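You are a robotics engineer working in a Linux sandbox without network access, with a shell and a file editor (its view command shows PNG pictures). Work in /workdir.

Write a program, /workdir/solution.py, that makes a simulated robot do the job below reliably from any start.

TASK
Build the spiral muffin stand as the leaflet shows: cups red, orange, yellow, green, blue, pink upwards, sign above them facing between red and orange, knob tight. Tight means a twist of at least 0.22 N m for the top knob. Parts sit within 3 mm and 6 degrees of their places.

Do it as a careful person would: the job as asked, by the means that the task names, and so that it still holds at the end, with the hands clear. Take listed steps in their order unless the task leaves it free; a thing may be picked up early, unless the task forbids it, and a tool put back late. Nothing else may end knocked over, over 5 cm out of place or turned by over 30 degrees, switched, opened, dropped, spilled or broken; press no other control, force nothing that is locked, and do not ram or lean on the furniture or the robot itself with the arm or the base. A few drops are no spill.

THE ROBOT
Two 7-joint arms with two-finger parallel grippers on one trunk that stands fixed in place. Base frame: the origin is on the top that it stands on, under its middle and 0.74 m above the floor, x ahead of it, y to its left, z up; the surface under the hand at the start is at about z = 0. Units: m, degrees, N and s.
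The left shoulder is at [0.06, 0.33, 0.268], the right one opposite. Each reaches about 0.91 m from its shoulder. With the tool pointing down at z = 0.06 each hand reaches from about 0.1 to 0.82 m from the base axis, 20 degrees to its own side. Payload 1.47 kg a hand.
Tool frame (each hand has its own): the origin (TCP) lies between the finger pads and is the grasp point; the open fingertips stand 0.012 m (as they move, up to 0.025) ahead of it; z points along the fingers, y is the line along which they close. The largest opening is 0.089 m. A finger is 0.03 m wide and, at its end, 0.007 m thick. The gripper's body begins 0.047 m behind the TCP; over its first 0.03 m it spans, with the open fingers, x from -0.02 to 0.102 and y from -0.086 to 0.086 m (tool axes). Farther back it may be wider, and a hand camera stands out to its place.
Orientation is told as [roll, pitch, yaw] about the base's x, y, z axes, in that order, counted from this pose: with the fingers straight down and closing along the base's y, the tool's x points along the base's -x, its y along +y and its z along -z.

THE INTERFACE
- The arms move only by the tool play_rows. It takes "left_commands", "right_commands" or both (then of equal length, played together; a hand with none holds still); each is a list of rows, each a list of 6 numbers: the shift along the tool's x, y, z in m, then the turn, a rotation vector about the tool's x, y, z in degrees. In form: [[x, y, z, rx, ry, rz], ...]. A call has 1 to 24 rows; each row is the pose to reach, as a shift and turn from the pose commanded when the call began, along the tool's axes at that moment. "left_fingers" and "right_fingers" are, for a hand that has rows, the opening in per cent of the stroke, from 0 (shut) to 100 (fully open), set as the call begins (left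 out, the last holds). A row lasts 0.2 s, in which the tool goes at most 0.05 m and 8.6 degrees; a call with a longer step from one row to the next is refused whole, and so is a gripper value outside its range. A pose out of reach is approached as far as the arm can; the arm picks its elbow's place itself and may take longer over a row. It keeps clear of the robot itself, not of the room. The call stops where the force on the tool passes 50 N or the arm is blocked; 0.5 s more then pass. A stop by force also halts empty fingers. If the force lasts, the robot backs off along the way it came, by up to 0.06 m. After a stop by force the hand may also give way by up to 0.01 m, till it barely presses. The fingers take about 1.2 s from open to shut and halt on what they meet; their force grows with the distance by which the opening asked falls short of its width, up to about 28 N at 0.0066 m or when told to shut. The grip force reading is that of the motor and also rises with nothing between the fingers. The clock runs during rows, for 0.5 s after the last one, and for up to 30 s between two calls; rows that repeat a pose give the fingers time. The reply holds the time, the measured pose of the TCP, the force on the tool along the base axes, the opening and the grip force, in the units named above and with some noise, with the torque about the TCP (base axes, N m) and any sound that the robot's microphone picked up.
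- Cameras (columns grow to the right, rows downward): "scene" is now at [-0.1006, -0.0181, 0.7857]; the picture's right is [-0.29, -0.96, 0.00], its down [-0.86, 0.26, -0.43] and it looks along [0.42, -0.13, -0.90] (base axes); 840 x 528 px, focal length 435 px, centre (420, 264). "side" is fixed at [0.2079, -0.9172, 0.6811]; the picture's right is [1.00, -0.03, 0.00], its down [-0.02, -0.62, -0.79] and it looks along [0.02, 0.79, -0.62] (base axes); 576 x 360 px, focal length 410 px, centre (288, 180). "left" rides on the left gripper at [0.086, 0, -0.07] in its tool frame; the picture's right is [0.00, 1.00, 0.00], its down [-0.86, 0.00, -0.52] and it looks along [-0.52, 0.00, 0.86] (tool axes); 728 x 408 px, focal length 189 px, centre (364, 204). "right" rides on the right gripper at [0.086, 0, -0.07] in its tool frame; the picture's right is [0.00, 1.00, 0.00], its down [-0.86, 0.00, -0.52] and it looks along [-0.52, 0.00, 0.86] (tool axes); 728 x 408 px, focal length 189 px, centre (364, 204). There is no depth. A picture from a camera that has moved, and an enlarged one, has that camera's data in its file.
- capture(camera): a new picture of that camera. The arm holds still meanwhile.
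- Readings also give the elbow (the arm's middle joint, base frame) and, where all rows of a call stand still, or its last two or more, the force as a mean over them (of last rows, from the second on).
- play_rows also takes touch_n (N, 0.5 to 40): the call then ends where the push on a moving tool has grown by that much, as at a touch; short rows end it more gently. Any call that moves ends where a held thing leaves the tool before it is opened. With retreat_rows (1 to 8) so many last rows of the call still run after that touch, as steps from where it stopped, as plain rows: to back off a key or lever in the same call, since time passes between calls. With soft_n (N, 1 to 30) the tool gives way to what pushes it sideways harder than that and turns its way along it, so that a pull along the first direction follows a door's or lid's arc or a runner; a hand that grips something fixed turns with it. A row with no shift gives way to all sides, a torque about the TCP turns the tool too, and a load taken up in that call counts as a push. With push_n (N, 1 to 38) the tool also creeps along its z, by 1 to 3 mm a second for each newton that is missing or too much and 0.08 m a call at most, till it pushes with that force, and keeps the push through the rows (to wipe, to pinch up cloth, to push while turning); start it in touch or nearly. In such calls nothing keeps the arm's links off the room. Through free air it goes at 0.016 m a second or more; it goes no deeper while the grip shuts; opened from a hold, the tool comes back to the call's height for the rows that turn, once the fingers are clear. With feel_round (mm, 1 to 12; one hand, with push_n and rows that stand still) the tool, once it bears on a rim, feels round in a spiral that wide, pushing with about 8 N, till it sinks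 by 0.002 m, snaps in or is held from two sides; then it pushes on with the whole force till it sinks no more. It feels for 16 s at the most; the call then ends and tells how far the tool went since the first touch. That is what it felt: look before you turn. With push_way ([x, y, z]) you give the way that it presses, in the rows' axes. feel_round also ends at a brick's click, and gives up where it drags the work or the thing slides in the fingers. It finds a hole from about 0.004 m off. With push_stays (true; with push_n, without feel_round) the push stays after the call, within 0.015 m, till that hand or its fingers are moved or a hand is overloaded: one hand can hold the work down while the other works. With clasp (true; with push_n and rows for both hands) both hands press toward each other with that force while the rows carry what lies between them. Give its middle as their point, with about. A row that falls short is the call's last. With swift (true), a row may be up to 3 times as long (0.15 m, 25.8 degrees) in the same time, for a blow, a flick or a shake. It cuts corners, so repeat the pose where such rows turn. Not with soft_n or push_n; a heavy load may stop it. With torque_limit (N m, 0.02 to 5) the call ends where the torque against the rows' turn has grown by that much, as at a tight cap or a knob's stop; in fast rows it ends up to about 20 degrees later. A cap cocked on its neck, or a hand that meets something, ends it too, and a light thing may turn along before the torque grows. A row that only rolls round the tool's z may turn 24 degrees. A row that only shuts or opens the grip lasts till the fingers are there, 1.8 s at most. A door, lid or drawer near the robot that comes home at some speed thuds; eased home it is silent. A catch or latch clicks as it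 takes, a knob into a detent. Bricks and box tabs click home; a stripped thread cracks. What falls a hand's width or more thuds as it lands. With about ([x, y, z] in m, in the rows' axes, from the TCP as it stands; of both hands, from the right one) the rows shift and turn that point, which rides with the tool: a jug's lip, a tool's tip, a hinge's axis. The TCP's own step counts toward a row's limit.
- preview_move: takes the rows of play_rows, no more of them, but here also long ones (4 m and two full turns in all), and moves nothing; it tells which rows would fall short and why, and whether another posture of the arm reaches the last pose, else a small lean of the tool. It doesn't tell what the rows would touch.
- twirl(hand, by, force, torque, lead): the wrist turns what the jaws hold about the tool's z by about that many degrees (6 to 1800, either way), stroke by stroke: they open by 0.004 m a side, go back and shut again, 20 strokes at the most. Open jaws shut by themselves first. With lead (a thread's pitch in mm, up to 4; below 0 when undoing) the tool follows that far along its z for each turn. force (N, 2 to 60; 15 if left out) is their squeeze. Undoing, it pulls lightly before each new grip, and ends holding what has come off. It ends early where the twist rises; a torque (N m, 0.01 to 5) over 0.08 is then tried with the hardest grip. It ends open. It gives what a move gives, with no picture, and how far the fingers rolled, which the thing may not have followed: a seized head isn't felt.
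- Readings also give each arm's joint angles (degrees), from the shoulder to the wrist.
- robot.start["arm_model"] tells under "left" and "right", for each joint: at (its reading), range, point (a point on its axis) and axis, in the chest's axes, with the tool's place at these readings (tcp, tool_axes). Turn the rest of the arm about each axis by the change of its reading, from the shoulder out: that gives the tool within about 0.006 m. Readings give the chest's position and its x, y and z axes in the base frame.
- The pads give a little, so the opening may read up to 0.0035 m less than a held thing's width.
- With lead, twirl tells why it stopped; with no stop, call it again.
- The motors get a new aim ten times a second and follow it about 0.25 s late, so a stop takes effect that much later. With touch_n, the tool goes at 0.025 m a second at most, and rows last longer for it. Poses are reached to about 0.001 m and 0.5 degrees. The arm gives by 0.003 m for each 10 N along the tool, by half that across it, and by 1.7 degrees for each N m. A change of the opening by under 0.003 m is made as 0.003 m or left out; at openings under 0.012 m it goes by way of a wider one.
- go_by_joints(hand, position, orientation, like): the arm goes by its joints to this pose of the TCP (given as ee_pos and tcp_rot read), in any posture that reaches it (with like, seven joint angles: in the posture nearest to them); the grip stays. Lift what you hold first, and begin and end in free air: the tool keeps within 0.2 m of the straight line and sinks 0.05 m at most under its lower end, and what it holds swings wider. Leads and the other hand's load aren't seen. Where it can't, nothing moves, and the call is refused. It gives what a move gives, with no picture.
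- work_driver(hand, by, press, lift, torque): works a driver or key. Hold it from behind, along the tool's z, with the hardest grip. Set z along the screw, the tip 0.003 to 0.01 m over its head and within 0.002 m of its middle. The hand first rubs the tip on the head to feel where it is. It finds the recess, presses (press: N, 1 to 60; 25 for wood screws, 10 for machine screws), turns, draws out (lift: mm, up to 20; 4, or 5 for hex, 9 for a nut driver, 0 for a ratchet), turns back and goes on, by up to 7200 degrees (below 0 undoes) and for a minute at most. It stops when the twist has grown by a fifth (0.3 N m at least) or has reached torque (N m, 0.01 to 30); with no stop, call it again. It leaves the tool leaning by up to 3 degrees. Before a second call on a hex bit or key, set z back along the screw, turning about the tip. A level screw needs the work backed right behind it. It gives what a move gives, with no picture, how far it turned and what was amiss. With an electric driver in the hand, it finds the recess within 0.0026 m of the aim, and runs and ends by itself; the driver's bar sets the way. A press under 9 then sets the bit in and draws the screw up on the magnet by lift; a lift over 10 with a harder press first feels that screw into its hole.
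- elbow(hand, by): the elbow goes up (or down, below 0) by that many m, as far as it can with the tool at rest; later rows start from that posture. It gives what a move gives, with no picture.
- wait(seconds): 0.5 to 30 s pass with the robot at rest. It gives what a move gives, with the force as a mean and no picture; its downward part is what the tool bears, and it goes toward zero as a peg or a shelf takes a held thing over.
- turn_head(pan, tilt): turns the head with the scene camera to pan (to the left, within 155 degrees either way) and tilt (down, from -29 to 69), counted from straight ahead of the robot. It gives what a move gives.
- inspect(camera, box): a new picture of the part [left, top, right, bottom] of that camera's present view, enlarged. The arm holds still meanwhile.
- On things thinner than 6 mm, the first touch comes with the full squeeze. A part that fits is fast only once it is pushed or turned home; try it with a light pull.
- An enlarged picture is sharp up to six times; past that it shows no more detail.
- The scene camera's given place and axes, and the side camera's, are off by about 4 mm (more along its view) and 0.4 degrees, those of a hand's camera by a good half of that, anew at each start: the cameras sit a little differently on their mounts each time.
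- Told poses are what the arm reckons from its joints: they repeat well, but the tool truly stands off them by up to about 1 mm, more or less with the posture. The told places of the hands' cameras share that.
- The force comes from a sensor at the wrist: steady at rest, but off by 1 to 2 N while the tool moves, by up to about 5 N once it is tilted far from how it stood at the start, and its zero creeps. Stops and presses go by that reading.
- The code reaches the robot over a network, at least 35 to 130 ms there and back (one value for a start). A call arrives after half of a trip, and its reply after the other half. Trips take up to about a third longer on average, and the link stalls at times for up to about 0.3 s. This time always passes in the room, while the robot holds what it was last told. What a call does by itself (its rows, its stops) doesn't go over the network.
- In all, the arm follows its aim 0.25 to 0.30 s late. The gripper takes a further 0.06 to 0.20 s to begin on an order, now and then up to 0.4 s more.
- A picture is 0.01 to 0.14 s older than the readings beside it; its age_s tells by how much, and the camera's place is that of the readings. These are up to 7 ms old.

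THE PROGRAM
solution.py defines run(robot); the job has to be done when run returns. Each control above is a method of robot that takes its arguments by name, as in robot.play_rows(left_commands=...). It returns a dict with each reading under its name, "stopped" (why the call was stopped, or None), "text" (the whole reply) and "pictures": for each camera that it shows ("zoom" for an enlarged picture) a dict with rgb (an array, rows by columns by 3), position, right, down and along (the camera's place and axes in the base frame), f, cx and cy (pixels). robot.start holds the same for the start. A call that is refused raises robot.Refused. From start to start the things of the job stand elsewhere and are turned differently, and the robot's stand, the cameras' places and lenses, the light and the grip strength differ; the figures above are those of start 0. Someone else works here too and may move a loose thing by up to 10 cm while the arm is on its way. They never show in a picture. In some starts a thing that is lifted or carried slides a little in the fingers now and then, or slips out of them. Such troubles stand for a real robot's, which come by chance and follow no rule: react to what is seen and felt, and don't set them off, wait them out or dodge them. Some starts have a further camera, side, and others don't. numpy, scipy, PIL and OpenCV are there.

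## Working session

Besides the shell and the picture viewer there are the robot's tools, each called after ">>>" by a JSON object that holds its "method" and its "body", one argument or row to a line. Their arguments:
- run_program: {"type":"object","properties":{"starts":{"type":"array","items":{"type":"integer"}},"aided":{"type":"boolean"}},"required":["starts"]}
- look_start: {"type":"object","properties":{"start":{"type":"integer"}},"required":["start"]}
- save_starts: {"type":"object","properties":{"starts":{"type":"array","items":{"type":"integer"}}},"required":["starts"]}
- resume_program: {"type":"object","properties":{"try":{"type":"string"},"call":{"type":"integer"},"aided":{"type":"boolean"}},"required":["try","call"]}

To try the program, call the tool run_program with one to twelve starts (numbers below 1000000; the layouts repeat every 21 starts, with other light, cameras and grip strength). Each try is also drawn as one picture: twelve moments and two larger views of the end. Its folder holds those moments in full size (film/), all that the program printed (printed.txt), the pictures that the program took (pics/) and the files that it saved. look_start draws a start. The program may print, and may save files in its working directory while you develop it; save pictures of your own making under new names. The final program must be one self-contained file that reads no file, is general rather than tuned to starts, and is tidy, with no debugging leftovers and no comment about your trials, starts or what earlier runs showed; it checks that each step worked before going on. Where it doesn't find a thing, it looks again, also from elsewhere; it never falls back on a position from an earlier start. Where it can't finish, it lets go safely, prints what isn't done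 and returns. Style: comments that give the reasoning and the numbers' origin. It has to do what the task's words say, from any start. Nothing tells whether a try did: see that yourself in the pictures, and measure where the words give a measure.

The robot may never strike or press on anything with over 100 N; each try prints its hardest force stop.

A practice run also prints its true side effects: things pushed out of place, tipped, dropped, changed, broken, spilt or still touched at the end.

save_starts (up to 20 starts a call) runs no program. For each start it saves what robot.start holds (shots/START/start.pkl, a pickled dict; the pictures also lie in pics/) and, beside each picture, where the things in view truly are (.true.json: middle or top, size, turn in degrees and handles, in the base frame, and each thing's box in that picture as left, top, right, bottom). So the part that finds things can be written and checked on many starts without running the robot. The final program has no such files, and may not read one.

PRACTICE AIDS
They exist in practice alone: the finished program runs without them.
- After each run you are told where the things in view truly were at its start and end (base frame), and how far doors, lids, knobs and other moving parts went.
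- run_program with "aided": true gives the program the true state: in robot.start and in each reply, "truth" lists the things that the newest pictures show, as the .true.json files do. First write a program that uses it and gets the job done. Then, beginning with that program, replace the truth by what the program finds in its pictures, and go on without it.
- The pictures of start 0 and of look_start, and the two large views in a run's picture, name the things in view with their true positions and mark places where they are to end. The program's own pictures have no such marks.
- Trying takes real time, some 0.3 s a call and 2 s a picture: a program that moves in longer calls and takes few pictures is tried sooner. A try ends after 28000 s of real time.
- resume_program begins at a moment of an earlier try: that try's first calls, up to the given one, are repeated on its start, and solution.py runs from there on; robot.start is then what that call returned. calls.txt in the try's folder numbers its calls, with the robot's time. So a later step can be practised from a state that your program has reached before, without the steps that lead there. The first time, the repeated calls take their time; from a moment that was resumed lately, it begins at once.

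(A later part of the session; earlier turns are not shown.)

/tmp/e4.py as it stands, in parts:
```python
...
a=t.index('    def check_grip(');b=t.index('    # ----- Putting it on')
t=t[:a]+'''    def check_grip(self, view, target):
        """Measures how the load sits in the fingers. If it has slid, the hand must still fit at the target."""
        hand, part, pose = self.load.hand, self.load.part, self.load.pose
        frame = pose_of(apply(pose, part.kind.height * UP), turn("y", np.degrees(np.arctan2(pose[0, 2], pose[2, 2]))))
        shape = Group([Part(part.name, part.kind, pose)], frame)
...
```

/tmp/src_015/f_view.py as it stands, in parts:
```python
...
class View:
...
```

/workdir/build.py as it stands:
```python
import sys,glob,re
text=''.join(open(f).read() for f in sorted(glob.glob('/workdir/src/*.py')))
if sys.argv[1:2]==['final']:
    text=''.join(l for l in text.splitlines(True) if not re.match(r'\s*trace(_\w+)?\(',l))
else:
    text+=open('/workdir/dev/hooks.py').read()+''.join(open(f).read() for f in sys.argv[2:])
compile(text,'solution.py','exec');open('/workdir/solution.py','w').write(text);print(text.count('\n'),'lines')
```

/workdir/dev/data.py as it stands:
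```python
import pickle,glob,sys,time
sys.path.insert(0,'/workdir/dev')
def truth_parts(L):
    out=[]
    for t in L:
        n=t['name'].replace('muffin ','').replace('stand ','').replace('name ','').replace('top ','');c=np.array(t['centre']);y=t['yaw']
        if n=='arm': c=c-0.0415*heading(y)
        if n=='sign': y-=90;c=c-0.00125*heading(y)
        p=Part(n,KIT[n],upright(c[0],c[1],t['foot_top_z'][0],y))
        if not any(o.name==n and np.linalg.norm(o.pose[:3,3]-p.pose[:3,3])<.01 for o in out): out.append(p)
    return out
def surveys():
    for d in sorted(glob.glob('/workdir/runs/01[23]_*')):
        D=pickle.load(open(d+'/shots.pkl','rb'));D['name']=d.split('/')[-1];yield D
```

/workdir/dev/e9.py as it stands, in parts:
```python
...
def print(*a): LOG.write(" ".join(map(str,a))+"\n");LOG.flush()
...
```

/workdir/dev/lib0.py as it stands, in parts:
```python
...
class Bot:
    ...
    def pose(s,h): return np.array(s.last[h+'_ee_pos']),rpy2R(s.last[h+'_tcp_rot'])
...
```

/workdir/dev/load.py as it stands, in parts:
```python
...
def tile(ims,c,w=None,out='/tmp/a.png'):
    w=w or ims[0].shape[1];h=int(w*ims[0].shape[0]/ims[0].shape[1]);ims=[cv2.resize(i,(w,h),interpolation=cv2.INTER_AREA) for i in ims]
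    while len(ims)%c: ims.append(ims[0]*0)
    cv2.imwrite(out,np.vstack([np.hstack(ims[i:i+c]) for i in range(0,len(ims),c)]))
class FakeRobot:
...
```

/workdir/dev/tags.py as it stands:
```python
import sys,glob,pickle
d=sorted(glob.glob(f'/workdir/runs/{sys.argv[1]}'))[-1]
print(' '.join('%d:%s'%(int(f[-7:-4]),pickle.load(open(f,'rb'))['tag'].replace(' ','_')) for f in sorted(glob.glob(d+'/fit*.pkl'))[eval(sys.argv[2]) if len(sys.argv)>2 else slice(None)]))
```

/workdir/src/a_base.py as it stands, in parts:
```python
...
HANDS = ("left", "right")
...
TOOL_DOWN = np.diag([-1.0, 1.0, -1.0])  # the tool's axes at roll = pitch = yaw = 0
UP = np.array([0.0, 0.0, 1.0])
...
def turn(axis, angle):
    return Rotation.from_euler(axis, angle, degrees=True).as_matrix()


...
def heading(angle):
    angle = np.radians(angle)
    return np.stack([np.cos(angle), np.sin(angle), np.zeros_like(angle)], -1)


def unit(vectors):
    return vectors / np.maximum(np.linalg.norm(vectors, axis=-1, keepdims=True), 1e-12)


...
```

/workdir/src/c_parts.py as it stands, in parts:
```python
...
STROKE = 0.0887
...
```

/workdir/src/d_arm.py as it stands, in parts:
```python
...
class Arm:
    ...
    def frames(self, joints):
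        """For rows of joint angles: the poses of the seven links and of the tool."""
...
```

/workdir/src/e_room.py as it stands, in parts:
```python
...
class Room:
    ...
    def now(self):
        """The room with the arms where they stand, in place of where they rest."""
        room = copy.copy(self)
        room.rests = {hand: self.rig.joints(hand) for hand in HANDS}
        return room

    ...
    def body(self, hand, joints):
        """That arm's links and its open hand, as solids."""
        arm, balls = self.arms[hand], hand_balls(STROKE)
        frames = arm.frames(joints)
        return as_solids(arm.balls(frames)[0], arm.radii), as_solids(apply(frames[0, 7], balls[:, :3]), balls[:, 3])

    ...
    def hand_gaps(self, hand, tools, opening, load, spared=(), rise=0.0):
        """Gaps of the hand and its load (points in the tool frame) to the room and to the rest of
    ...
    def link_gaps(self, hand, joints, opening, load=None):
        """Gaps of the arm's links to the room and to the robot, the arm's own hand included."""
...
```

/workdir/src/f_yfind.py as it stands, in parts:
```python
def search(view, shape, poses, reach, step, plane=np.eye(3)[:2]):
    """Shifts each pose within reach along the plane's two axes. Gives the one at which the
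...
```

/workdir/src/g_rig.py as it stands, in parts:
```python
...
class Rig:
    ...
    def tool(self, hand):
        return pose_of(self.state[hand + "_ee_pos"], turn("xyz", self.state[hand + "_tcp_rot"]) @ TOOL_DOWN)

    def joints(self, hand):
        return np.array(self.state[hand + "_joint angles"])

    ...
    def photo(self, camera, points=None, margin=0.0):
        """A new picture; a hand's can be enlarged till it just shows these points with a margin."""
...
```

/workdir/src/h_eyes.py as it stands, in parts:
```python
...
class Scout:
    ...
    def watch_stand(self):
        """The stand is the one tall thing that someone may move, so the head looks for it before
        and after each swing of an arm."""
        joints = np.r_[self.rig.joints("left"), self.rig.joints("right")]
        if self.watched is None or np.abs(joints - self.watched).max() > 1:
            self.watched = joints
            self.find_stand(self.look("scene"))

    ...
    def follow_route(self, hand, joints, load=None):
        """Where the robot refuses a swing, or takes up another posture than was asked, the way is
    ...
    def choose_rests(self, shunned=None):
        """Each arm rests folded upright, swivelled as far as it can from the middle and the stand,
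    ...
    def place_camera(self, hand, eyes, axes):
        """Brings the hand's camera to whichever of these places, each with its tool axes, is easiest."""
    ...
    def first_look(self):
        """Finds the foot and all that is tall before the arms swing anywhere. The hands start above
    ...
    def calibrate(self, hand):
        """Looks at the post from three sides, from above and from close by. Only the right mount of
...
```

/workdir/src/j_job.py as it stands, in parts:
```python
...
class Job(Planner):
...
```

```bash
cd /workdir; python - <<'EOF'
import re,glob,numpy as np
o=[]
for f in glob.glob('runs/027_*/log.txt'):
    for l in open(f):
        if ' calibrate ' in l:
            s=np.array(re.search(r'> \[([^]]*)\]',l).group(1).split(),float);o.append((round(float(np.median(s)),2),len(s)))
print(sorted(o))
EOF
cat dev/caps.py; sed -n 212,262p runs/027_start1/log.txt | cut -c1-200
```

```text
CAPS=[(-1,(0,0,-.268),(0,0,-.11),.048),
(0,(0,0,-.11),(0,0,0),.046),(0,(0,0,0),(0,.10,0),.048),
(1,(0,.10,0),(0,.10,.11),.045),(1,(0,.10,.11),(0,0,.11),.047),(1,(0,0,.11),(0,0,.2),.047),
(2,(0,0,-.09),(0.0525,0,0),.048),(2,(0.0525,0,0),(0.0525,-.09,0),.044),
(3,(0,-.09,0),(-.0775,-.09,.08),.04),(3,(-.0775,-.09,.08),(-.0775,0,.08),.044),(3,(-.0775,0,.08),(-.0775,0,.18),.044),
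(4,(0,0,-.16),(0,0,-.13),.042),(4,(0,0,-.13),(0,-.07,-.06),.035),(4,(0,-.07,-.06),(0,-.07,0),.036),(4,(0,-.07,0),(0,0,0),.04),
(5,(0,0,0),(-.076,0,0),.042),(5,(-.076,0,-0.01),(-.076,0,.09),.04),
(7,(0,0,-.15),(0,0,-.11),.04)]
TRUNK=[((0,0,0.02),(0,0,.1),.05),((0.05,0,.12),(-.03,0,.12),.025),((-0.02,0,.12),(-.18,0,.75),.022)]
 545.6 #400    swing off left [65 -51 -33 104 -14 120 44] [61 -49 -33 104 -12 120 41]
 547.1 #401    swing off left [105 -67 -50 128 -21 108 66] [100 -62 -49 128 -18 106 61]
 547.1 #401 route left [[100, -62, -49, 128, -18, 106, 61], [134, -93, -74, 169, -59, 78, 68], [126, -97, -84, 164, -48, 105, 84]]
 550.9 #404    swing off left [126 -97 -84 164 -48 105 84] [125 -90 -83 164 -46 100 80]
 550.9 #407 locate arm <60.8 214.1 0.0 y-134.1 l0.0> 0.8708 moved [1.06 -0.83 0.00 mm 0.00 0.00 -0.07] 
 553.2 #409 locate arm <60.9 214.2 0.0 y-134.2 l0.0> 0.845 moved [-0.12 -0.02 0.00 mm 0.00 0.00 -0.15] 
 557.5 #411 gripped 0.0295 27.6 [0.1 0.4 0.3] off [0.19 -0.17 0.46 mm 0.01 -0.20 0.15]
 558.9 #412 route left [[125, -90, -82, 164, -45, 100, 80], [153, -94, -65, 147, -31, 104, 99], [71, -45, 0, 138, -25, 116, -43]]
 560.9 #413    swing off left [153 -94 -65 147 -31 104 99] [150 -86 -65 148 -28 100 93]
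 560.9 #413 route left [[150, -86, -65, 148, -28, 100, 93], [71, -45, 0, 138, -25, 116, -43]]
 566.9 #419 in hand arm [0.06 -0.45 -0.19 mm -0.02 0.03 -0.00] 0.7031 0.0295 
 569.7 #420 TROUBLE something is in the way of the arm
 571.5 #421 route left [[69, -45, 1, 139, -25, 115, -45], [33, 41, -15, 84, 8, 95, -5]]
 580.1 #427   run 0.0003717 [0.1 0.2 1] [-0.08 0.02 0.05] touch
 582.6 #429 route left [[31, 40, -13, 84, 7, 94, -4], [38, 39, -1, 63, 25, 100, -11], [-12, -65, -10, 130, -10, 99, 0]]
 590.3 #435 route left [[-12, -64, -10, 130, -10, 99, 0], [-15, -20, 0, 55, 0, 145, 0]]
 593.3 #436 route right [[-77, -20, 1, 55, 0, 145, -1], [37, -31, 25, 112, 3, 84, 40]]
 600.3 #442 stock 2 views; missing [] errors []
 600.3 #442 PLAN arm left 1.728 <479.3 161.9 0.0 y-121.3 l0.0> grasp [0.1069 -0.6063 -0.788]
 610.7 #443 route right [[37, -30, 25, 112, 3, 84, 40], [-75, -20, 0, 55, 0, 145, 0]]
 617.8 #447 route left [[-11, -20, -1, 55, -1, 145, 2], [44, 40, -19, 75, 15, 105, 2], [32, 40, -13, 85, 7, 94, -5]]
 621.5 #453 locate arm <478.3 159.4 0.0 y-121.9 l0.0> 0.7967 moved [2.71 0.39 0.00 mm 0.00 0.00 -0.59] 
 623.8 #455 locate arm <478.5 159.1 0.0 y-122.0 l0.0> 0.7748 moved [0.14 0.33 0.00 mm 0.00 0.00 -0.15] 
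 628.0 #457 gripped 0.0295 28 [0.3 0.4 0.2] off [0.42 -0.37 0.16 mm 0.10 -0.00 -0.00]
 629.5 #458 route left [[31, 40, -12, 85, 6, 94, -4], [71, -45, 0, 138, -25, 116, -43]]
 634.4 #464 in hand arm [0.14 0.34 -0.79 mm 0.01 -0.07 -0.06] 0.6369 0.0295 
 637.1 #465 TROUBLE something is in the way of the arm
 639.0 #466 route left [[68, -45, 2, 138, -25, 115, -45], [10, 39, 23, 92, 23, 67, 58]]
 648.3 #472   run 0.0009792 [0.4 -0.1 0.5] [0.07 -0.01 -0.05] touch
 651.2 #474 route left [[10, 39, 23, 92, 23, 67, 58], [-14, -74, -6, 122, -7, 116, -1], [-12, -65, -10, 130, -10, 99, 0]]
 656.3 #478    REFUSED swing left [-8 -46 1 115 0 104 14] [-14 -74 -6 122 -7 116 -1]
 660.3 #483 route left [[-12, -65, -10, 130, -10, 99, 0], [-15, -20, 0, 55, 0, 145, 0]]
 663.8 #485 route right [[-77, -20, 1, 55, 1, 145, -1], [37, -31, 25, 112, 3, 84, 40]]
 670.8 #491 stock 2 views; missing [] errors []
 670.8 #491 PLAN arm left 1.663 <478.9 -40.1 0.0 y-61.0 l0.0> grasp [0.3957 -0.4716 -0.788]
 679.5 #492 route right [[37, -30, 25, 112, 3, 84, 40], [-75, -20, 0, 55, 0, 145, 0]]
 685.6 #496 route left [[-12, -20, -1, 55, -1, 145, 1], [13, 26, 18, 113, 44, 46, 65]]
 689.2 #498    swing off left [3 7 10 89 25 87 38] [-2 6 14 89 25 87 38]
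 690.9 #502 locate arm <476.8 -42.1 0.0 y-61.5 l0.0> 0.8406 moved [0.74 -2.82 0.00 mm 0.00 0.00 -0.52] 
 693.8 #504 locate arm <477.0 -41.8 0.0 y-61.6 l0.0> 0.8634 moved [-0.16 0.38 0.00 mm 0.00 0.00 -0.09] 
 698.0 #506 gripped 0.0295 27.6 [0 -0.1 1.2] off [-0.71 0.08 -0.36 mm 0.14 -0.10 0.05]
 699.4 #507 route left [[15, 26, 16, 112, 45, 47, 64], [35, -36, 14, 131, -14, 115, -37]]
 704.6 #513 in hand arm [0.01 0.12 -0.41 mm -0.02 0.13 -0.04] 0.7542 0.0295 
 707.7 #515 in hand arm [0.17 -0.16 -0.58 mm 0.05 -15.60 -0.36] 0.6689 0.0293 
 707.7 #515 line up arm [1.59 1.44 -0.31 mm 0.00 0.00 0.02] 0.8844 0.8765
 712.3 #518   run 0.2434 [-0.6 0.4 0.6] [-0.01 -0.01 0.11] touch
 712.3 #518 TROUBLE the arm has missed the post
 715.3 #520 route left [[36, -46, 7, 135, -9, 109, -40], [26, 34, -4, 90, 15, 75, 26]]
 724.1 #526   run 0.002473 [0.2 0.3 0.7] [-0.05 -0.01 0.02] touch
 726.6 #528 route left [[25, 34, -3, 91, 14, 75, 27], [-9, -68, 6, 97, 2, 136, 16], [-12, -65, -10, 130, -10, 99, 0]]
 728.4 #529    swing off left [17 8 -1 92 11 90 24] [20 9 -5 92 12 90 24]Traceback (most recent call last):
  File "<stdin>", line 6, in <module>
ValueError: could not convert string to float: 'mm'
```

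```bash
cd /workdir; cat > dev/ov3.py <<'EOF'
# silhouettes of the capsule model on start pictures
exec(open('/workdir/dev/load.py').read())
ims=[]
for s,cam in eval(sys.argv[1]):
    D=pickle.load(open(f'/workdir/shots/{s}/start.pkl','rb'));rig=Rig(FakeRobot(D));room=Room(rig)
    if cam not in D['pictures']: continue
    v=View(D['pictures'][cam],cam);k=3;im=cv2.resize(v.rgb[...,::-1],None,fx=k,fy=k,interpolation=cv2.INTER_CUBIC)
    for h in HANDS:
        B=room.body(h,rig.joints(h))[0];L=rig.arms[h].links
        yy,xx=np.mgrid[:im.shape[0]:2,:im.shape[1]:2];d=unit(np.dstack([((xx+.5)/k-.5-v.centre[0])/v.f,((yy+.5)/k-.5-v.centre[1])/v.f,np.ones(xx.shape)])@v.pose[:3,:3].T)
        for l in range(6):
            m=np.zeros(xx.shape,bool)
            for b in B[L==l]:
                c=b[:3]-v.pose[:3,3];a=d@c;m|=(c@c-a*a<b[5]**2)&(a>0)
            cs,_=cv2.findContours(m.astype(np.uint8),cv2.RETR_LIST,cv2.CHAIN_APPROX_NONE)
            cv2.drawContours(im,[c*2 for c in cs],-1,[(0,0,255),(0,200,0),(255,0,0),(0,200,255),(255,0,255),(255,255,0)][l],1)
    ims.append(im)
cv2.imwrite('/tmp/a.png',ims[0])
EOF
python dev/ov3.py "[(0,'side')]"; cp /tmp/a.png /tmp/b.png; python dev/tags.py 027_start1 "slice(66,84)"
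```

```text
(no output)
```

View /tmp/b.png

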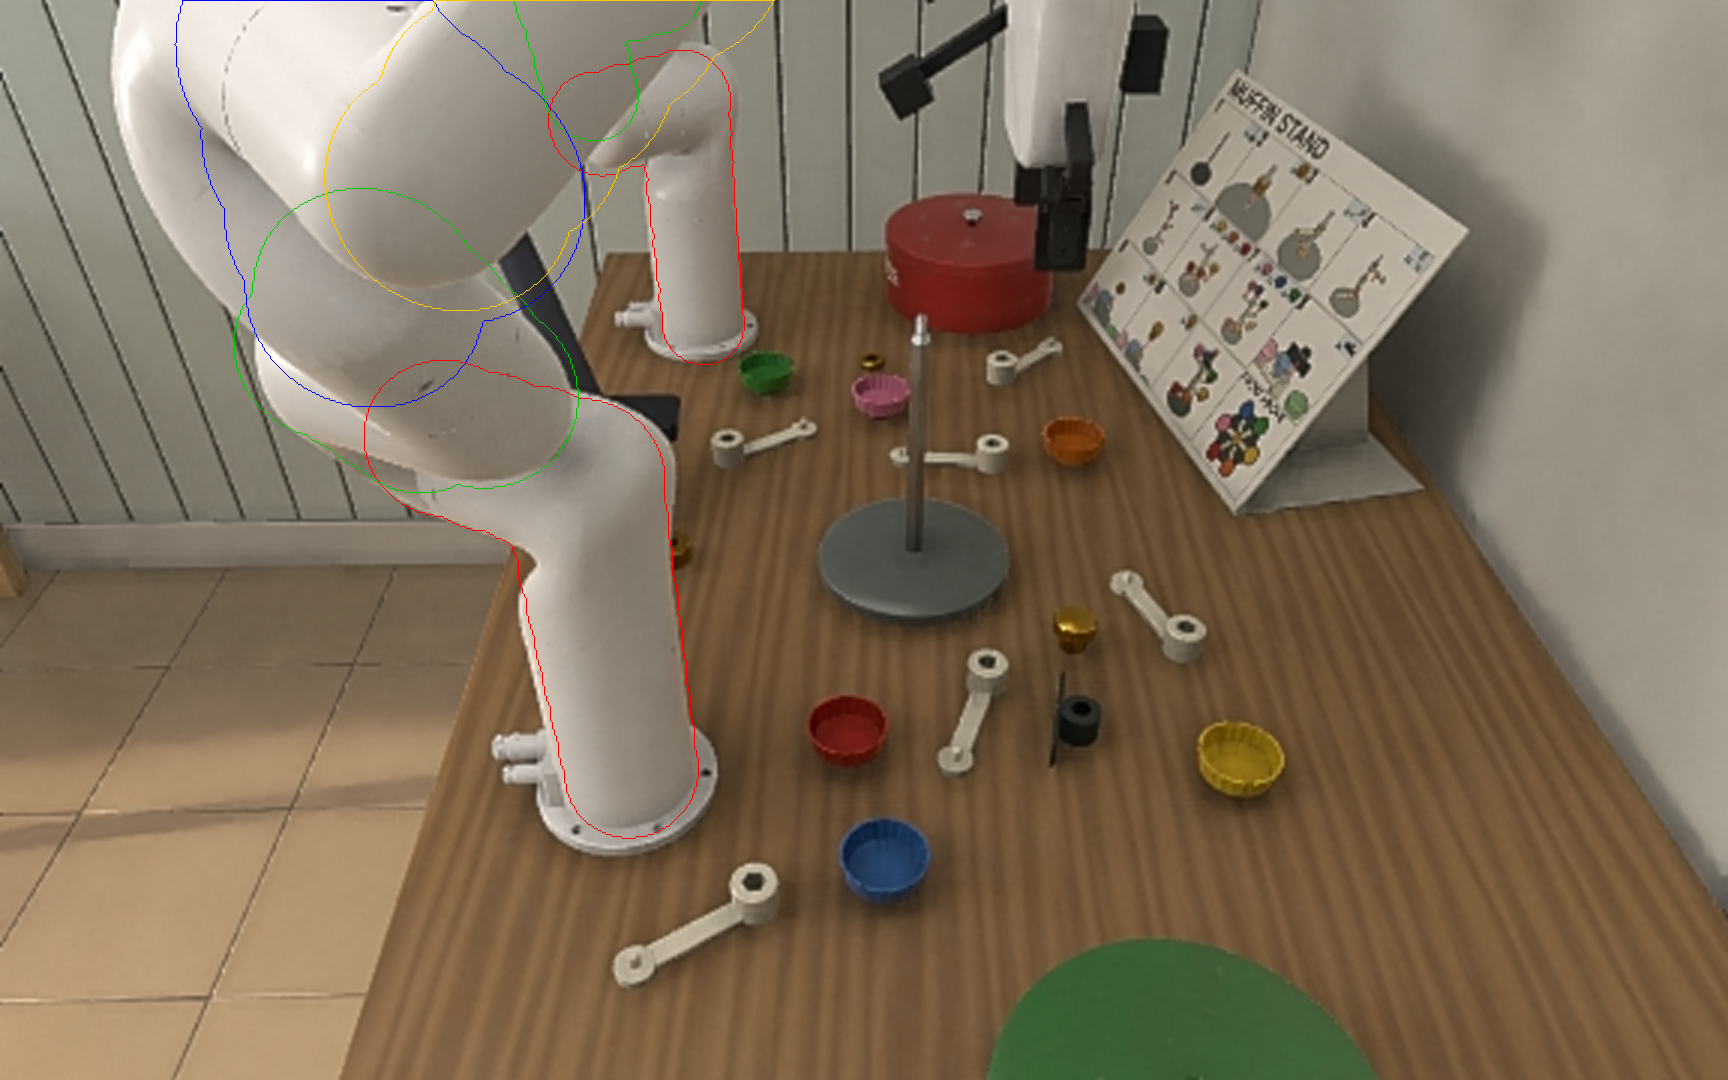

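```bash
cd /workdir; ls runs/027_start1/pics | wc -l; ls runs/027_start1/pics | head -8; sed -n '20,26p' runs/027_start1/calls.txt | cut -c1-300; cat runs/027_start1/pics/$(ls runs/027_start1/pics | grep scene.json | sed -n 3p) | head -c 900; python - <<'EOF'
import pickle,numpy as np
D=pickle.load(open('/workdir/shots/0/start.pkl','rb'));print(D['arm_model']['right'])
EOF
```

```text
356
000_left.json
000_left.png
000_right.json
000_right.png
000_scene.json
000_scene.png
000_side.json
000_side.png
20 21.2 s go_by_joints
21 21.3 s capture
22 21.5 s inspect
23 22.7 s go_by_joints
24 22.7 s capture
25 23.0 s inspect
26 24.6 s go_by_joints
{"position": [-0.104, 0.0243, 0.7848], "right": [0.397, -0.9178, 0.0], "down": [-0.8325, -0.3601, -0.4211], "along": [0.3865, 0.1672, -0.907], "f": 400.8, "cx": 420.0, "cy": 264.0, "age_s": 0.051}{'at': [62.15, -33.68, -24.34, 122.6, -13.24, 88.69, -138.2], 'range': [[-175.0, 175.0], [-116.0, 118.0], [-175.0, 175.0], [-3.0, 181.0], [-175.0, 175.0], [-95.0, 178.0], [-175.0, 175.0]], 'point': [[0.06, -0.33, 0.0], [0.06, -0.33, 0.0], [-0.0159, -0.4737, 0.2439], [0.0218, -0.4486, 0.2704], [0.2901, -0.2323, 0.338], [0.2901, -0.2323, 0.338], [0.3467, -0.1816, 0.2411]], 'axis': [[0.0, 0.0, 1.0], [-0.8842, 0.4671, 0.0], [-0.259, -0.4903, 0.8322], [-0.6454, 0.7289, 0.2286], [0.7449, 0.6668, -0.0227], [-0.6669, 0.7451, -0.0004], [0.0003, -0.0002, -1.0]], 'slides': [False, False, False, False, False, False, False], 'tcp': [0.3468, -0.1816, 0.0913], 'tool_axes': [[-1.0, -0.0005, -0.0003], [-0.0005, 1.0, -0.0002], [0.0003, -0.0002, -1.0]]}
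```

```bash
cd /workdir; cat > dev/c1.py <<'EOF'


def run(robot):
    J = Job(robot); J.first_look(); J.choose_rests(); J.calibrate("left"); J.calibrate("right"); R = np.random.default_rng(3); out = []
    for eye, yaw, tilt in (((0.42, 0.08, 0.62), -120, 45), ((0.12, 0.05, 0.66), -60, 45), ((0.45, 0.0, 0.45), -130, 55)):
        J.choose_rests()
        axes = [turn("z", yaw + d) @ turn("y", -tilt + 31 - e) @ TOOL_DOWN for d in (0, 10, -10) for e in (0,)]
        axes = [turn("z", yaw + d + 180) @ turn("y", tilt - 31) @ TOOL_DOWN for d in (0, 10, -10)]
        if not J.place_camera("left", [np.array(eye)] * 3, axes): print("no place", eye); continue
        n = 0
        for k in range(3000):
            q = R.uniform((-120, -95, -120, 45, -120, 20, -120), (100, 95, 120, 170, 120, 150, 120))
            room = J.room.now(); T = J.rig.arms["right"].frames(q)[:, 7]
            if abs(q[1]) < 10 or T[0, 2, 2] > -0.45 or T[0, 2, 3] < 0.12 or T[0, 0, 3] < 0.0: continue
            if min(np.min(room.link_gaps("right", q[None], STROKE)), np.min(room.hand_gaps("right", T, STROKE, None))) < 0.03: continue
            try: J.follow_route("right", q)
            except Trouble as e: print(e); continue
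            v = J.rig.photo("left"); out.append(dict(rgb=cv2.imencode(".png", v.rgb)[1], f=v.f, centre=v.centre, pose=v.pose, q=J.rig.joints("right"), tool=J.rig.tool("right"))); n += 1
            if n == 28: break
    pickle.dump((dict(robot.start), out), open("carve.pkl", "wb"))
EOF
python build.py dev dev/c1.py
```

```text
1976 lines
```

>>> {"method": "run_program", "body": {
  "starts": [0]
}}

```text
start 0: the program ran to its end; ended at 612 s after 451 calls; force stops 0; side effects: none; picture: runs/028_start0/film.png
truly, at the start (base frame, m): stand foot middle [0.276, -0.091, 0.122], turned -3.0 degrees; thick collar middle [0.065, -0.074, 0.009], turned -3.0 degrees; stand arm middle [0.418, 0.254, 0.013], turned 44.0 degrees; red muffin cup middle [0.216, -0.301, 0.014], turned -96.0 degrees; stand arm middle [0.141, 0.1, 0.013], turned 32.0 degrees; orange muffin cup middle [0.439, 0.074, 0.014], turned -65.0 degrees; stand arm middle [0.319, 0.068, 0.013], turned 173.0 degrees; yellow muffin cup middle [0.492, -0.334, 0.014], turned -85.0 degrees; stand arm middle [0.12, -0.455, 0.013], turned -148.0 degrees; green muffin cup middle [0.138, 0.212, 0.014], turned -113.0 degrees; stand arm middle [0.471, -0.162, 0.013], turned 110.0 degrees; blue muffin cup middle [0.238, -0.415, 0.014], turned -82.0 degrees; stand arm middle [0.309, -0.276, 0.013], turned -111.0 degrees; pink muffin cup middle [0.257, 0.162, 0.014], turned -94.0 degrees; name sign middle [0.386, -0.287, 0.013], turned -104.0 degrees; thin collar middle [0.25, 0.259, 0.004], turned 16.0 degrees
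truly, at the end (base frame, m): stand foot middle [0.276, -0.091, 0.122], turned -3.0 degrees; thick collar middle [0.065, -0.074, 0.009], turned -3.0 degrees; stand arm middle [0.418, 0.254, 0.013], turned 44.0 degrees; red muffin cup middle [0.216, -0.301, 0.014], turned -96.0 degrees; stand arm middle [0.141, 0.1, 0.013], turned 32.0 degrees; orange muffin cup middle [0.439, 0.074, 0.014], turned -65.0 degrees; stand arm middle [0.319, 0.068, 0.013], turned 173.0 degrees; yellow muffin cup middle [0.492, -0.334, 0.014], turned -85.0 degrees; stand arm middle [0.12, -0.455, 0.013], turned -148.0 degrees; green muffin cup middle [0.138, 0.212, 0.014], turned -113.0 degrees; stand arm middle [0.471, -0.162, 0.013], turned 110.0 degrees; blue muffin cup middle [0.238, -0.415, 0.014], turned -82.0 degrees; stand arm middle [0.309, -0.276, 0.013], turned -111.0 degrees; pink muffin cup middle [0.257, 0.162, 0.014], turned -94.0 degrees; name sign middle [0.386, -0.287, 0.013], turned -104.0 degrees; thin collar middle [0.25, 0.259, 0.004], turned 16.0 degrees
```

```bash
cd /workdir; cat > dev/c2.py <<'EOF'
exec(open('/workdir/dev/load.py').read())
S,O=pickle.load(open('/workdir/runs/028_start0/carve.pkl','rb'));rig=Rig(FakeRobot(S));room=Room(rig);arm=rig.arms['right'];print(len(O))
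COL=[(0,0,255),(0,200,0),(255,0,0),(0,200,255),(255,0,255),(255,255,0)]
def over(o,k=2):
    im=cv2.resize(cv2.imdecode(o['rgb'],1)[...,::-1],None,fx=k,fy=k,interpolation=cv2.INTER_CUBIC).copy()
    B=room.body('right',o['q'])[0];L=arm.links;P=o['pose']
    yy,xx=np.mgrid[:im.shape[0],:im.shape[1]];d=unit(np.dstack([((xx+.5)/k-.5-o['centre'][0])/o['f'],((yy+.5)/k-.5-o['centre'][1])/o['f'],np.ones(xx.shape)])@P[:3,:3].T)
    m=np.zeros(xx.shape,bool)
    for b in B:
        c=b[:3]-P[:3,3];a=d@c;m|=(c@c-a*a<b[5]**2)&(a>0)
    cs,_=cv2.findContours(m.astype(np.uint8),cv2.RETR_LIST,cv2.CHAIN_APPROX_NONE);cv2.drawContours(im,cs,-1,(0,0,255),1)
    return im
if __name__=='__main__': tile([over(O[i])[100:760,250:1250] for i in eval(sys.argv[1])],3,620)
EOF
python dev/c2.py "range(0,len(O),10)"
```

```text
84
```

View /tmp/a.png

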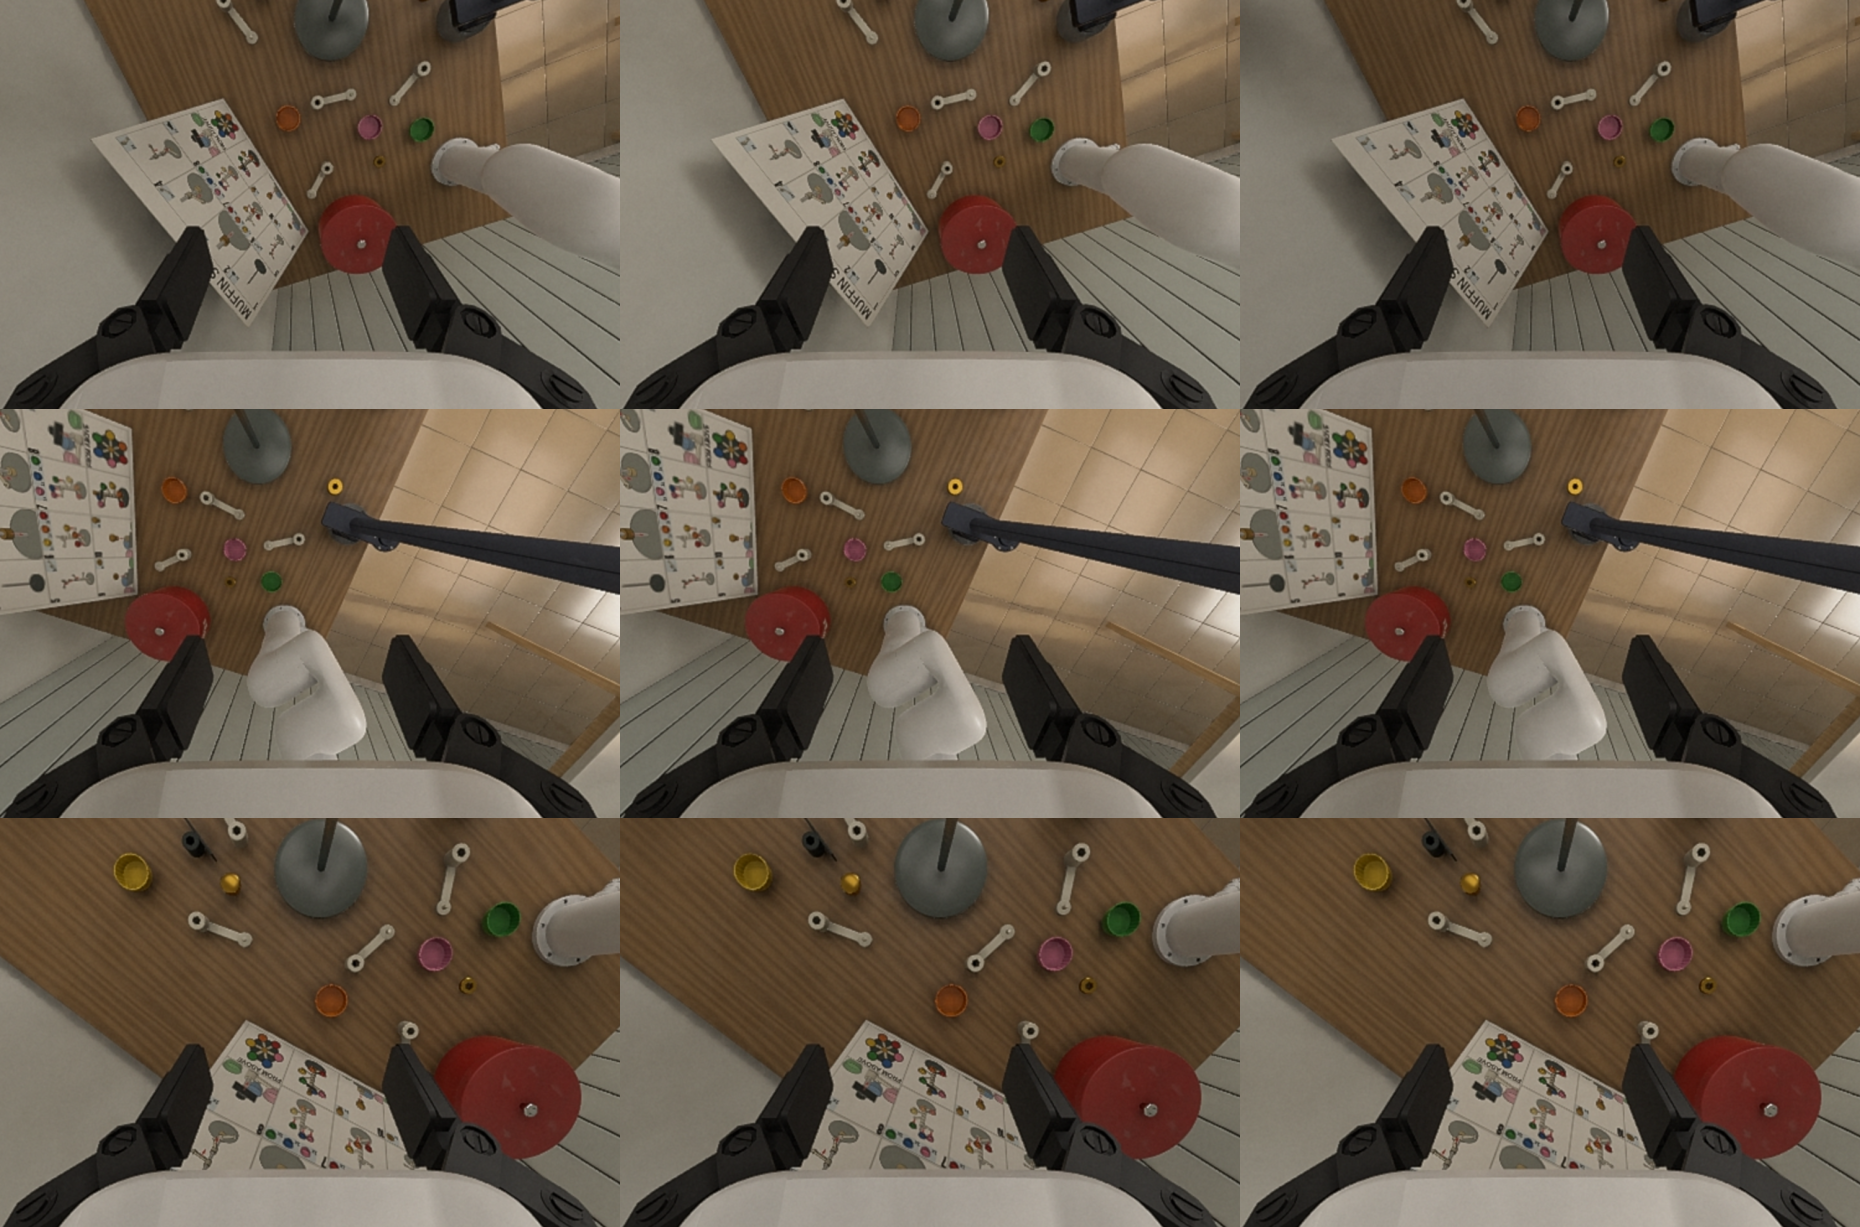

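```bash
cd /workdir; sed -i '/yaw + d + 180/d' dev/c1.py; sed -i 's/(0.42, 0.08, 0.62), -120, 45/(0.42, 0.08, 0.66), -125, 50/; s/(0.12, 0.05, 0.66), -60, 45/(0.1, 0.05, 0.7), -80, 45/; s/(0.45, 0.0, 0.45), -130, 55/(0.45, -0.03, 0.45), -135, 70/' dev/c1.py; python build.py dev dev/c1.py
```

```text
1975 lines
```

>>> {"method": "run_program", "body": {
  "starts": [0],
  "aided": true
}}

```text
start 0: the program ran to its end; ended at 253 s after 198 calls; force stops 0; side effects: none; picture: runs/029_start0/film.png
truly, at the start (base frame, m): stand foot middle [0.276, -0.091, 0.122], turned -3.0 degrees; thick collar middle [0.065, -0.074, 0.009], turned -3.0 degrees; stand arm middle [0.418, 0.254, 0.013], turned 44.0 degrees; red muffin cup middle [0.216, -0.301, 0.014], turned -96.0 degrees; stand arm middle [0.141, 0.1, 0.013], turned 32.0 degrees; orange muffin cup middle [0.439, 0.074, 0.014], turned -65.0 degrees; stand arm middle [0.319, 0.068, 0.013], turned 173.0 degrees; yellow muffin cup middle [0.492, -0.334, 0.014], turned -85.0 degrees; stand arm middle [0.12, -0.455, 0.013], turned -148.0 degrees; green muffin cup middle [0.138, 0.212, 0.014], turned -113.0 degrees; stand arm middle [0.471, -0.162, 0.013], turned 110.0 degrees; blue muffin cup middle [0.238, -0.415, 0.014], turned -82.0 degrees; stand arm middle [0.309, -0.276, 0.013], turned -111.0 degrees; pink muffin cup middle [0.257, 0.162, 0.014], turned -94.0 degrees; name sign middle [0.386, -0.287, 0.013], turned -104.0 degrees; thin collar middle [0.25, 0.259, 0.004], turned 16.0 degrees
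truly, at the end (base frame, m): stand foot middle [0.276, -0.091, 0.122], turned -3.0 degrees; thick collar middle [0.065, -0.074, 0.009], turned -3.0 degrees; stand arm middle [0.418, 0.254, 0.013], turned 44.0 degrees; red muffin cup middle [0.216, -0.301, 0.014], turned -96.0 degrees; stand arm middle [0.141, 0.1, 0.013], turned 32.0 degrees; orange muffin cup middle [0.439, 0.074, 0.014], turned -65.0 degrees; stand arm middle [0.319, 0.068, 0.013], turned 173.0 degrees; yellow muffin cup middle [0.492, -0.334, 0.014], turned -85.0 degrees; stand arm middle [0.12, -0.455, 0.013], turned -148.0 degrees; green muffin cup middle [0.138, 0.212, 0.014], turned -113.0 degrees; stand arm middle [0.471, -0.162, 0.013], turned 110.0 degrees; blue muffin cup middle [0.238, -0.415, 0.014], turned -82.0 degrees; stand arm middle [0.309, -0.276, 0.013], turned -111.0 degrees; pink muffin cup middle [0.257, 0.162, 0.014], turned -94.0 degrees; name sign middle [0.386, -0.287, 0.013], turned -104.0 degrees; thin collar middle [0.25, 0.259, 0.004], turned 16.0 degrees
no place (0.42, 0.08, 0.66)
no place (0.1, 0.05, 0.7)
```

```bash
cd /workdir; sed -i 's/028_start0/029_start0/; s/\[100:760,250:1250\]/[0:600,280:1180]/' dev/c2.py; python dev/c2.py "range(0,len(O),10)"
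```

```text
28
```

View /tmp/a.png

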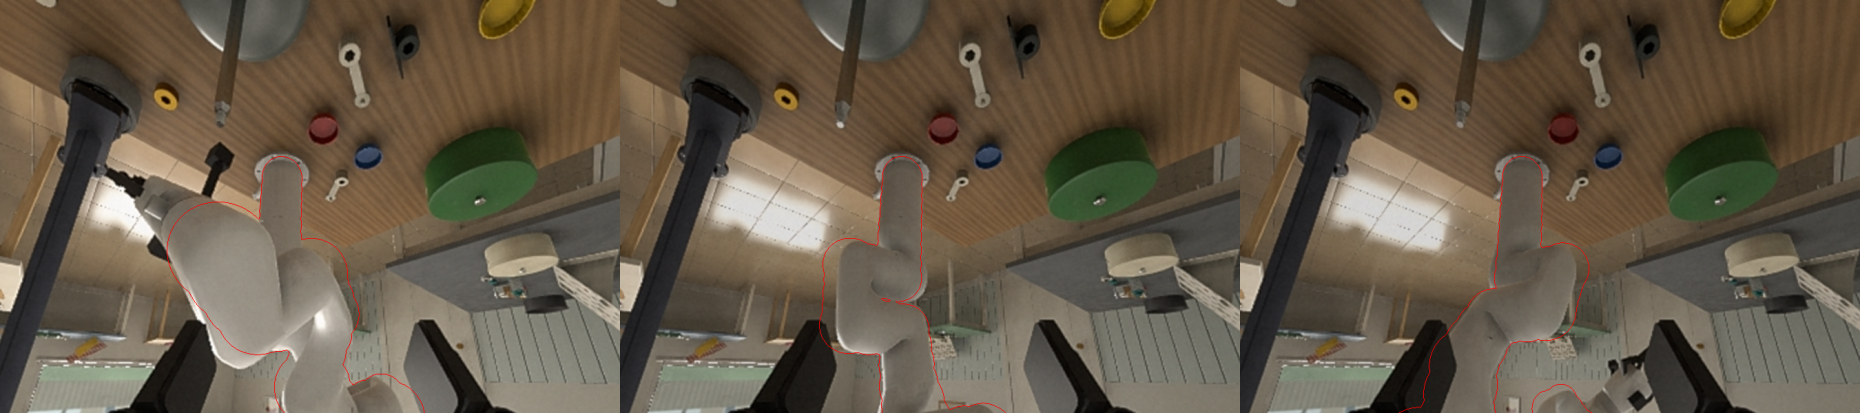

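```bash
cd /workdir; python - <<'EOF'
t=open('dev/c1.py').read()
t=t.replace('(((0.42, 0.08, 0.66), -125, 50), ((0.1, 0.05, 0.7), -80, 45), ((0.45, -0.03, 0.45), -135, 70))','(((0.36, 0.0, 0.75), -125, 40), ((0.1, 0.0, 0.72), -80, 40))')
t=t.replace('''        if not J.place_camera("left", [np.array(eye)] * 3, axes): print("no place", eye); continue
''','''        axes = [turn("z", yaw + d) @ turn("y", -tilt + 31) @ turn("z", r) @ TOOL_DOWN for d in (0, 15, -15) for r in (0,)]
        look = heading(np.array(float(yaw))) * np.sin(np.radians(tilt)) - UP * np.cos(np.radians(tilt))
        axes = [Rotation.from_rotvec(look * r, degrees=True).as_matrix() @ a for a in axes for r in (0, 90, -90, 180)]
        if not any(J.place_camera("left", [np.array(eye) - dz * UP] * len(axes), axes) for dz in (0, 0.05, 0.1, 0.15)): print("no place", eye); continue
''').replace('n == 28','n == 36')
open('dev/c1.py','w').write(t)
EOF
python build.py dev dev/c1.py
```

```text
1978 lines
```

>>> {"method": "run_program", "body": {
  "starts": [0],
  "aided": true
}}

```text
start 0: the program crashed; ended at 328 s after 254 calls; force stops 0; side effects: none; picture: runs/030_start0/film.png
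truly, at the start (base frame, m): stand foot middle [0.276, -0.091, 0.122], turned -3.0 degrees; thick collar middle [0.065, -0.074, 0.009], turned -3.0 degrees; stand arm middle [0.418, 0.254, 0.013], turned 44.0 degrees; red muffin cup middle [0.216, -0.301, 0.014], turned -96.0 degrees; stand arm middle [0.141, 0.1, 0.013], turned 32.0 degrees; orange muffin cup middle [0.439, 0.074, 0.014], turned -65.0 degrees; stand arm middle [0.319, 0.068, 0.013], turned 173.0 degrees; yellow muffin cup middle [0.492, -0.334, 0.014], turned -85.0 degrees; stand arm middle [0.12, -0.455, 0.013], turned -148.0 degrees; green muffin cup middle [0.138, 0.212, 0.014], turned -113.0 degrees; stand arm middle [0.471, -0.162, 0.013], turned 110.0 degrees; blue muffin cup middle [0.238, -0.415, 0.014], turned -82.0 degrees; stand arm middle [0.309, -0.276, 0.013], turned -111.0 degrees; pink muffin cup middle [0.257, 0.162, 0.014], turned -94.0 degrees; name sign middle [0.386, -0.287, 0.013], turned -104.0 degrees; thin collar middle [0.25, 0.259, 0.004], turned 16.0 degrees
truly, at the end (base frame, m): stand foot middle [0.301, -0.031, 0.122], turned -4.0 degrees; thick collar middle [0.065, -0.074, 0.009], turned -3.0 degrees; stand arm middle [0.418, 0.254, 0.013], turned 44.0 degrees; red muffin cup middle [0.216, -0.301, 0.014], turned -96.0 degrees; stand arm middle [0.141, 0.1, 0.013], turned 32.0 degrees; orange muffin cup middle [0.439, 0.074, 0.014], turned -65.0 degrees; stand arm middle [0.319, 0.068, 0.013], turned 173.0 degrees; yellow muffin cup middle [0.492, -0.334, 0.014], turned -85.0 degrees; stand arm middle [0.12, -0.455, 0.013], turned -148.0 degrees; green muffin cup middle [0.138, 0.212, 0.014], turned -113.0 degrees; stand arm middle [0.471, -0.162, 0.013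], turned 110.0 degrees; blue muffin cup middle [0.238, -0.415, 0.014], turned -82.0 degrees; stand arm middle [0.309, -0.276, 0.013], turned -111.0 degrees; pink muffin cup middle [0.257, 0.162, 0.014], turned -94.0 degrees; name sign middle [0.386, -0.287, 0.013], turned -104.0 degrees; thin collar middle [0.25, 0.259, 0.004], turned 16.0 degrees
Traceback (most recent call last):
  File "solution.py", line 1967, in run
    if not any(J.place_camera("left", [np.array(eye) - dz * UP] * len(axes), axes) for dz in (0, 0.05, 0.1, 0.15)): print("no place", eye); continue
           ~~~^^^^^^^^^^^^^^^^^^^^^^^^^^^^^^^^^^^^^^^^^^^^^^^^^^^^^^^^^^^^^^^^^^^^^^^^^^^^^^^^^^^^^^^^^^^^^^^^^^^^
  File "solution.py", line 1967, in <genexpr>
    if not any(J.place_camera("left", [np.array(eye) - dz * UP] * len(axes), axes) for dz in (0, 0.05, 0.1, 0.15)): print("no place", eye); continue
               ~~~~~~~~~~~~~~^^^^^^^^^^^^^^^^^^^^^^^^^^^^^^^^^^^^^^^^^^^^^^^^^^^^^
  File "solution.py", line 1200, in place_camera
    self.travel(hand, entries[best])
    ~~~~~~~~~~~^^^^^^^^^^^^^^^^^^^^^
  File "solution.py", line 1153, in travel
    self.watch_stand()
    ~~~~~~~~~~~~~~~~^^
  File "solution.py", line 1150, in watch_stand
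    self.find_stand(self.look("scene"))
    ~~~~~~~~~~~~~~~^^^^^^^^^^^^^^^^^^^^
  File "solution.py", line 1142, in find_stand
    raise Trouble("the stand has been moved")
<run_path>.Trouble: the stand has been moved
```

```bash
cd /workdir; sed -i "s#S,O=pickle.load(open('/workdir/runs/029_start0/carve.pkl','rb'))#S,O=pickle.load(open('/workdir/runs/029_start0/carve.pkl','rb'));O+=pickle.load(open('/workdir/runs/030_start0/carve.pkl','rb'))[1]#; s/\[0:600,280:1180\]/[:,150:1300]/" dev/c2.py; python dev/c2.py "range(30,len(O),8)"
```

```text
Traceback (most recent call last):
  File "/workdir/dev/c2.py", line 2, in <module>
    S,O=pickle.load(open('/workdir/runs/029_start0/carve.pkl','rb'));O+=pickle.load(open('/workdir/runs/030_start0/carve.pkl','rb'))[1];rig=Rig(FakeRobot(S));room=Room(rig);arm=rig.arms['right'];print(len(O))
                                                                                    ~~~~^^^^^^^^^^^^^^^^^^^^^^^^^^^^^^^^^^^^^^^^^^^
FileNotFoundError: [Errno 2] No such file or directory: '/workdir/runs/030_start0/carve.pkl'
```

View /tmp/a.png

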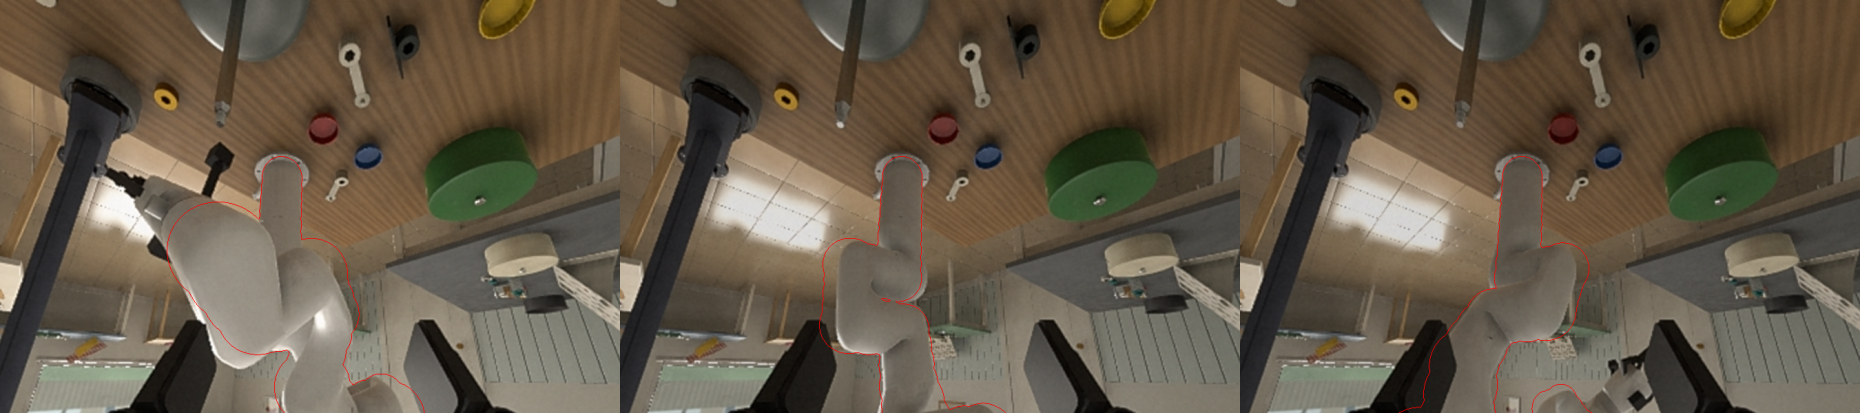

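```bash
cd /workdir; python - <<'EOF'
t=open('dev/c1.py').read()
t=t.replace('''            try: J.follow_route("right", q)
''','''            try: J.watch_stand(); J.follow_route("right", q)
''')
t=t.replace('''        J.choose_rests()
        axes''','''        with contextlib.suppress(Trouble): J.watch_stand()
        J.choose_rests()
        axes''')
t=t.replace('''    pickle.dump((dict''','''        pickle.dump((dict''')
open('dev/c1.py','w').write(t)
EOF
python build.py dev dev/c1.py
```

```text
1979 lines
```

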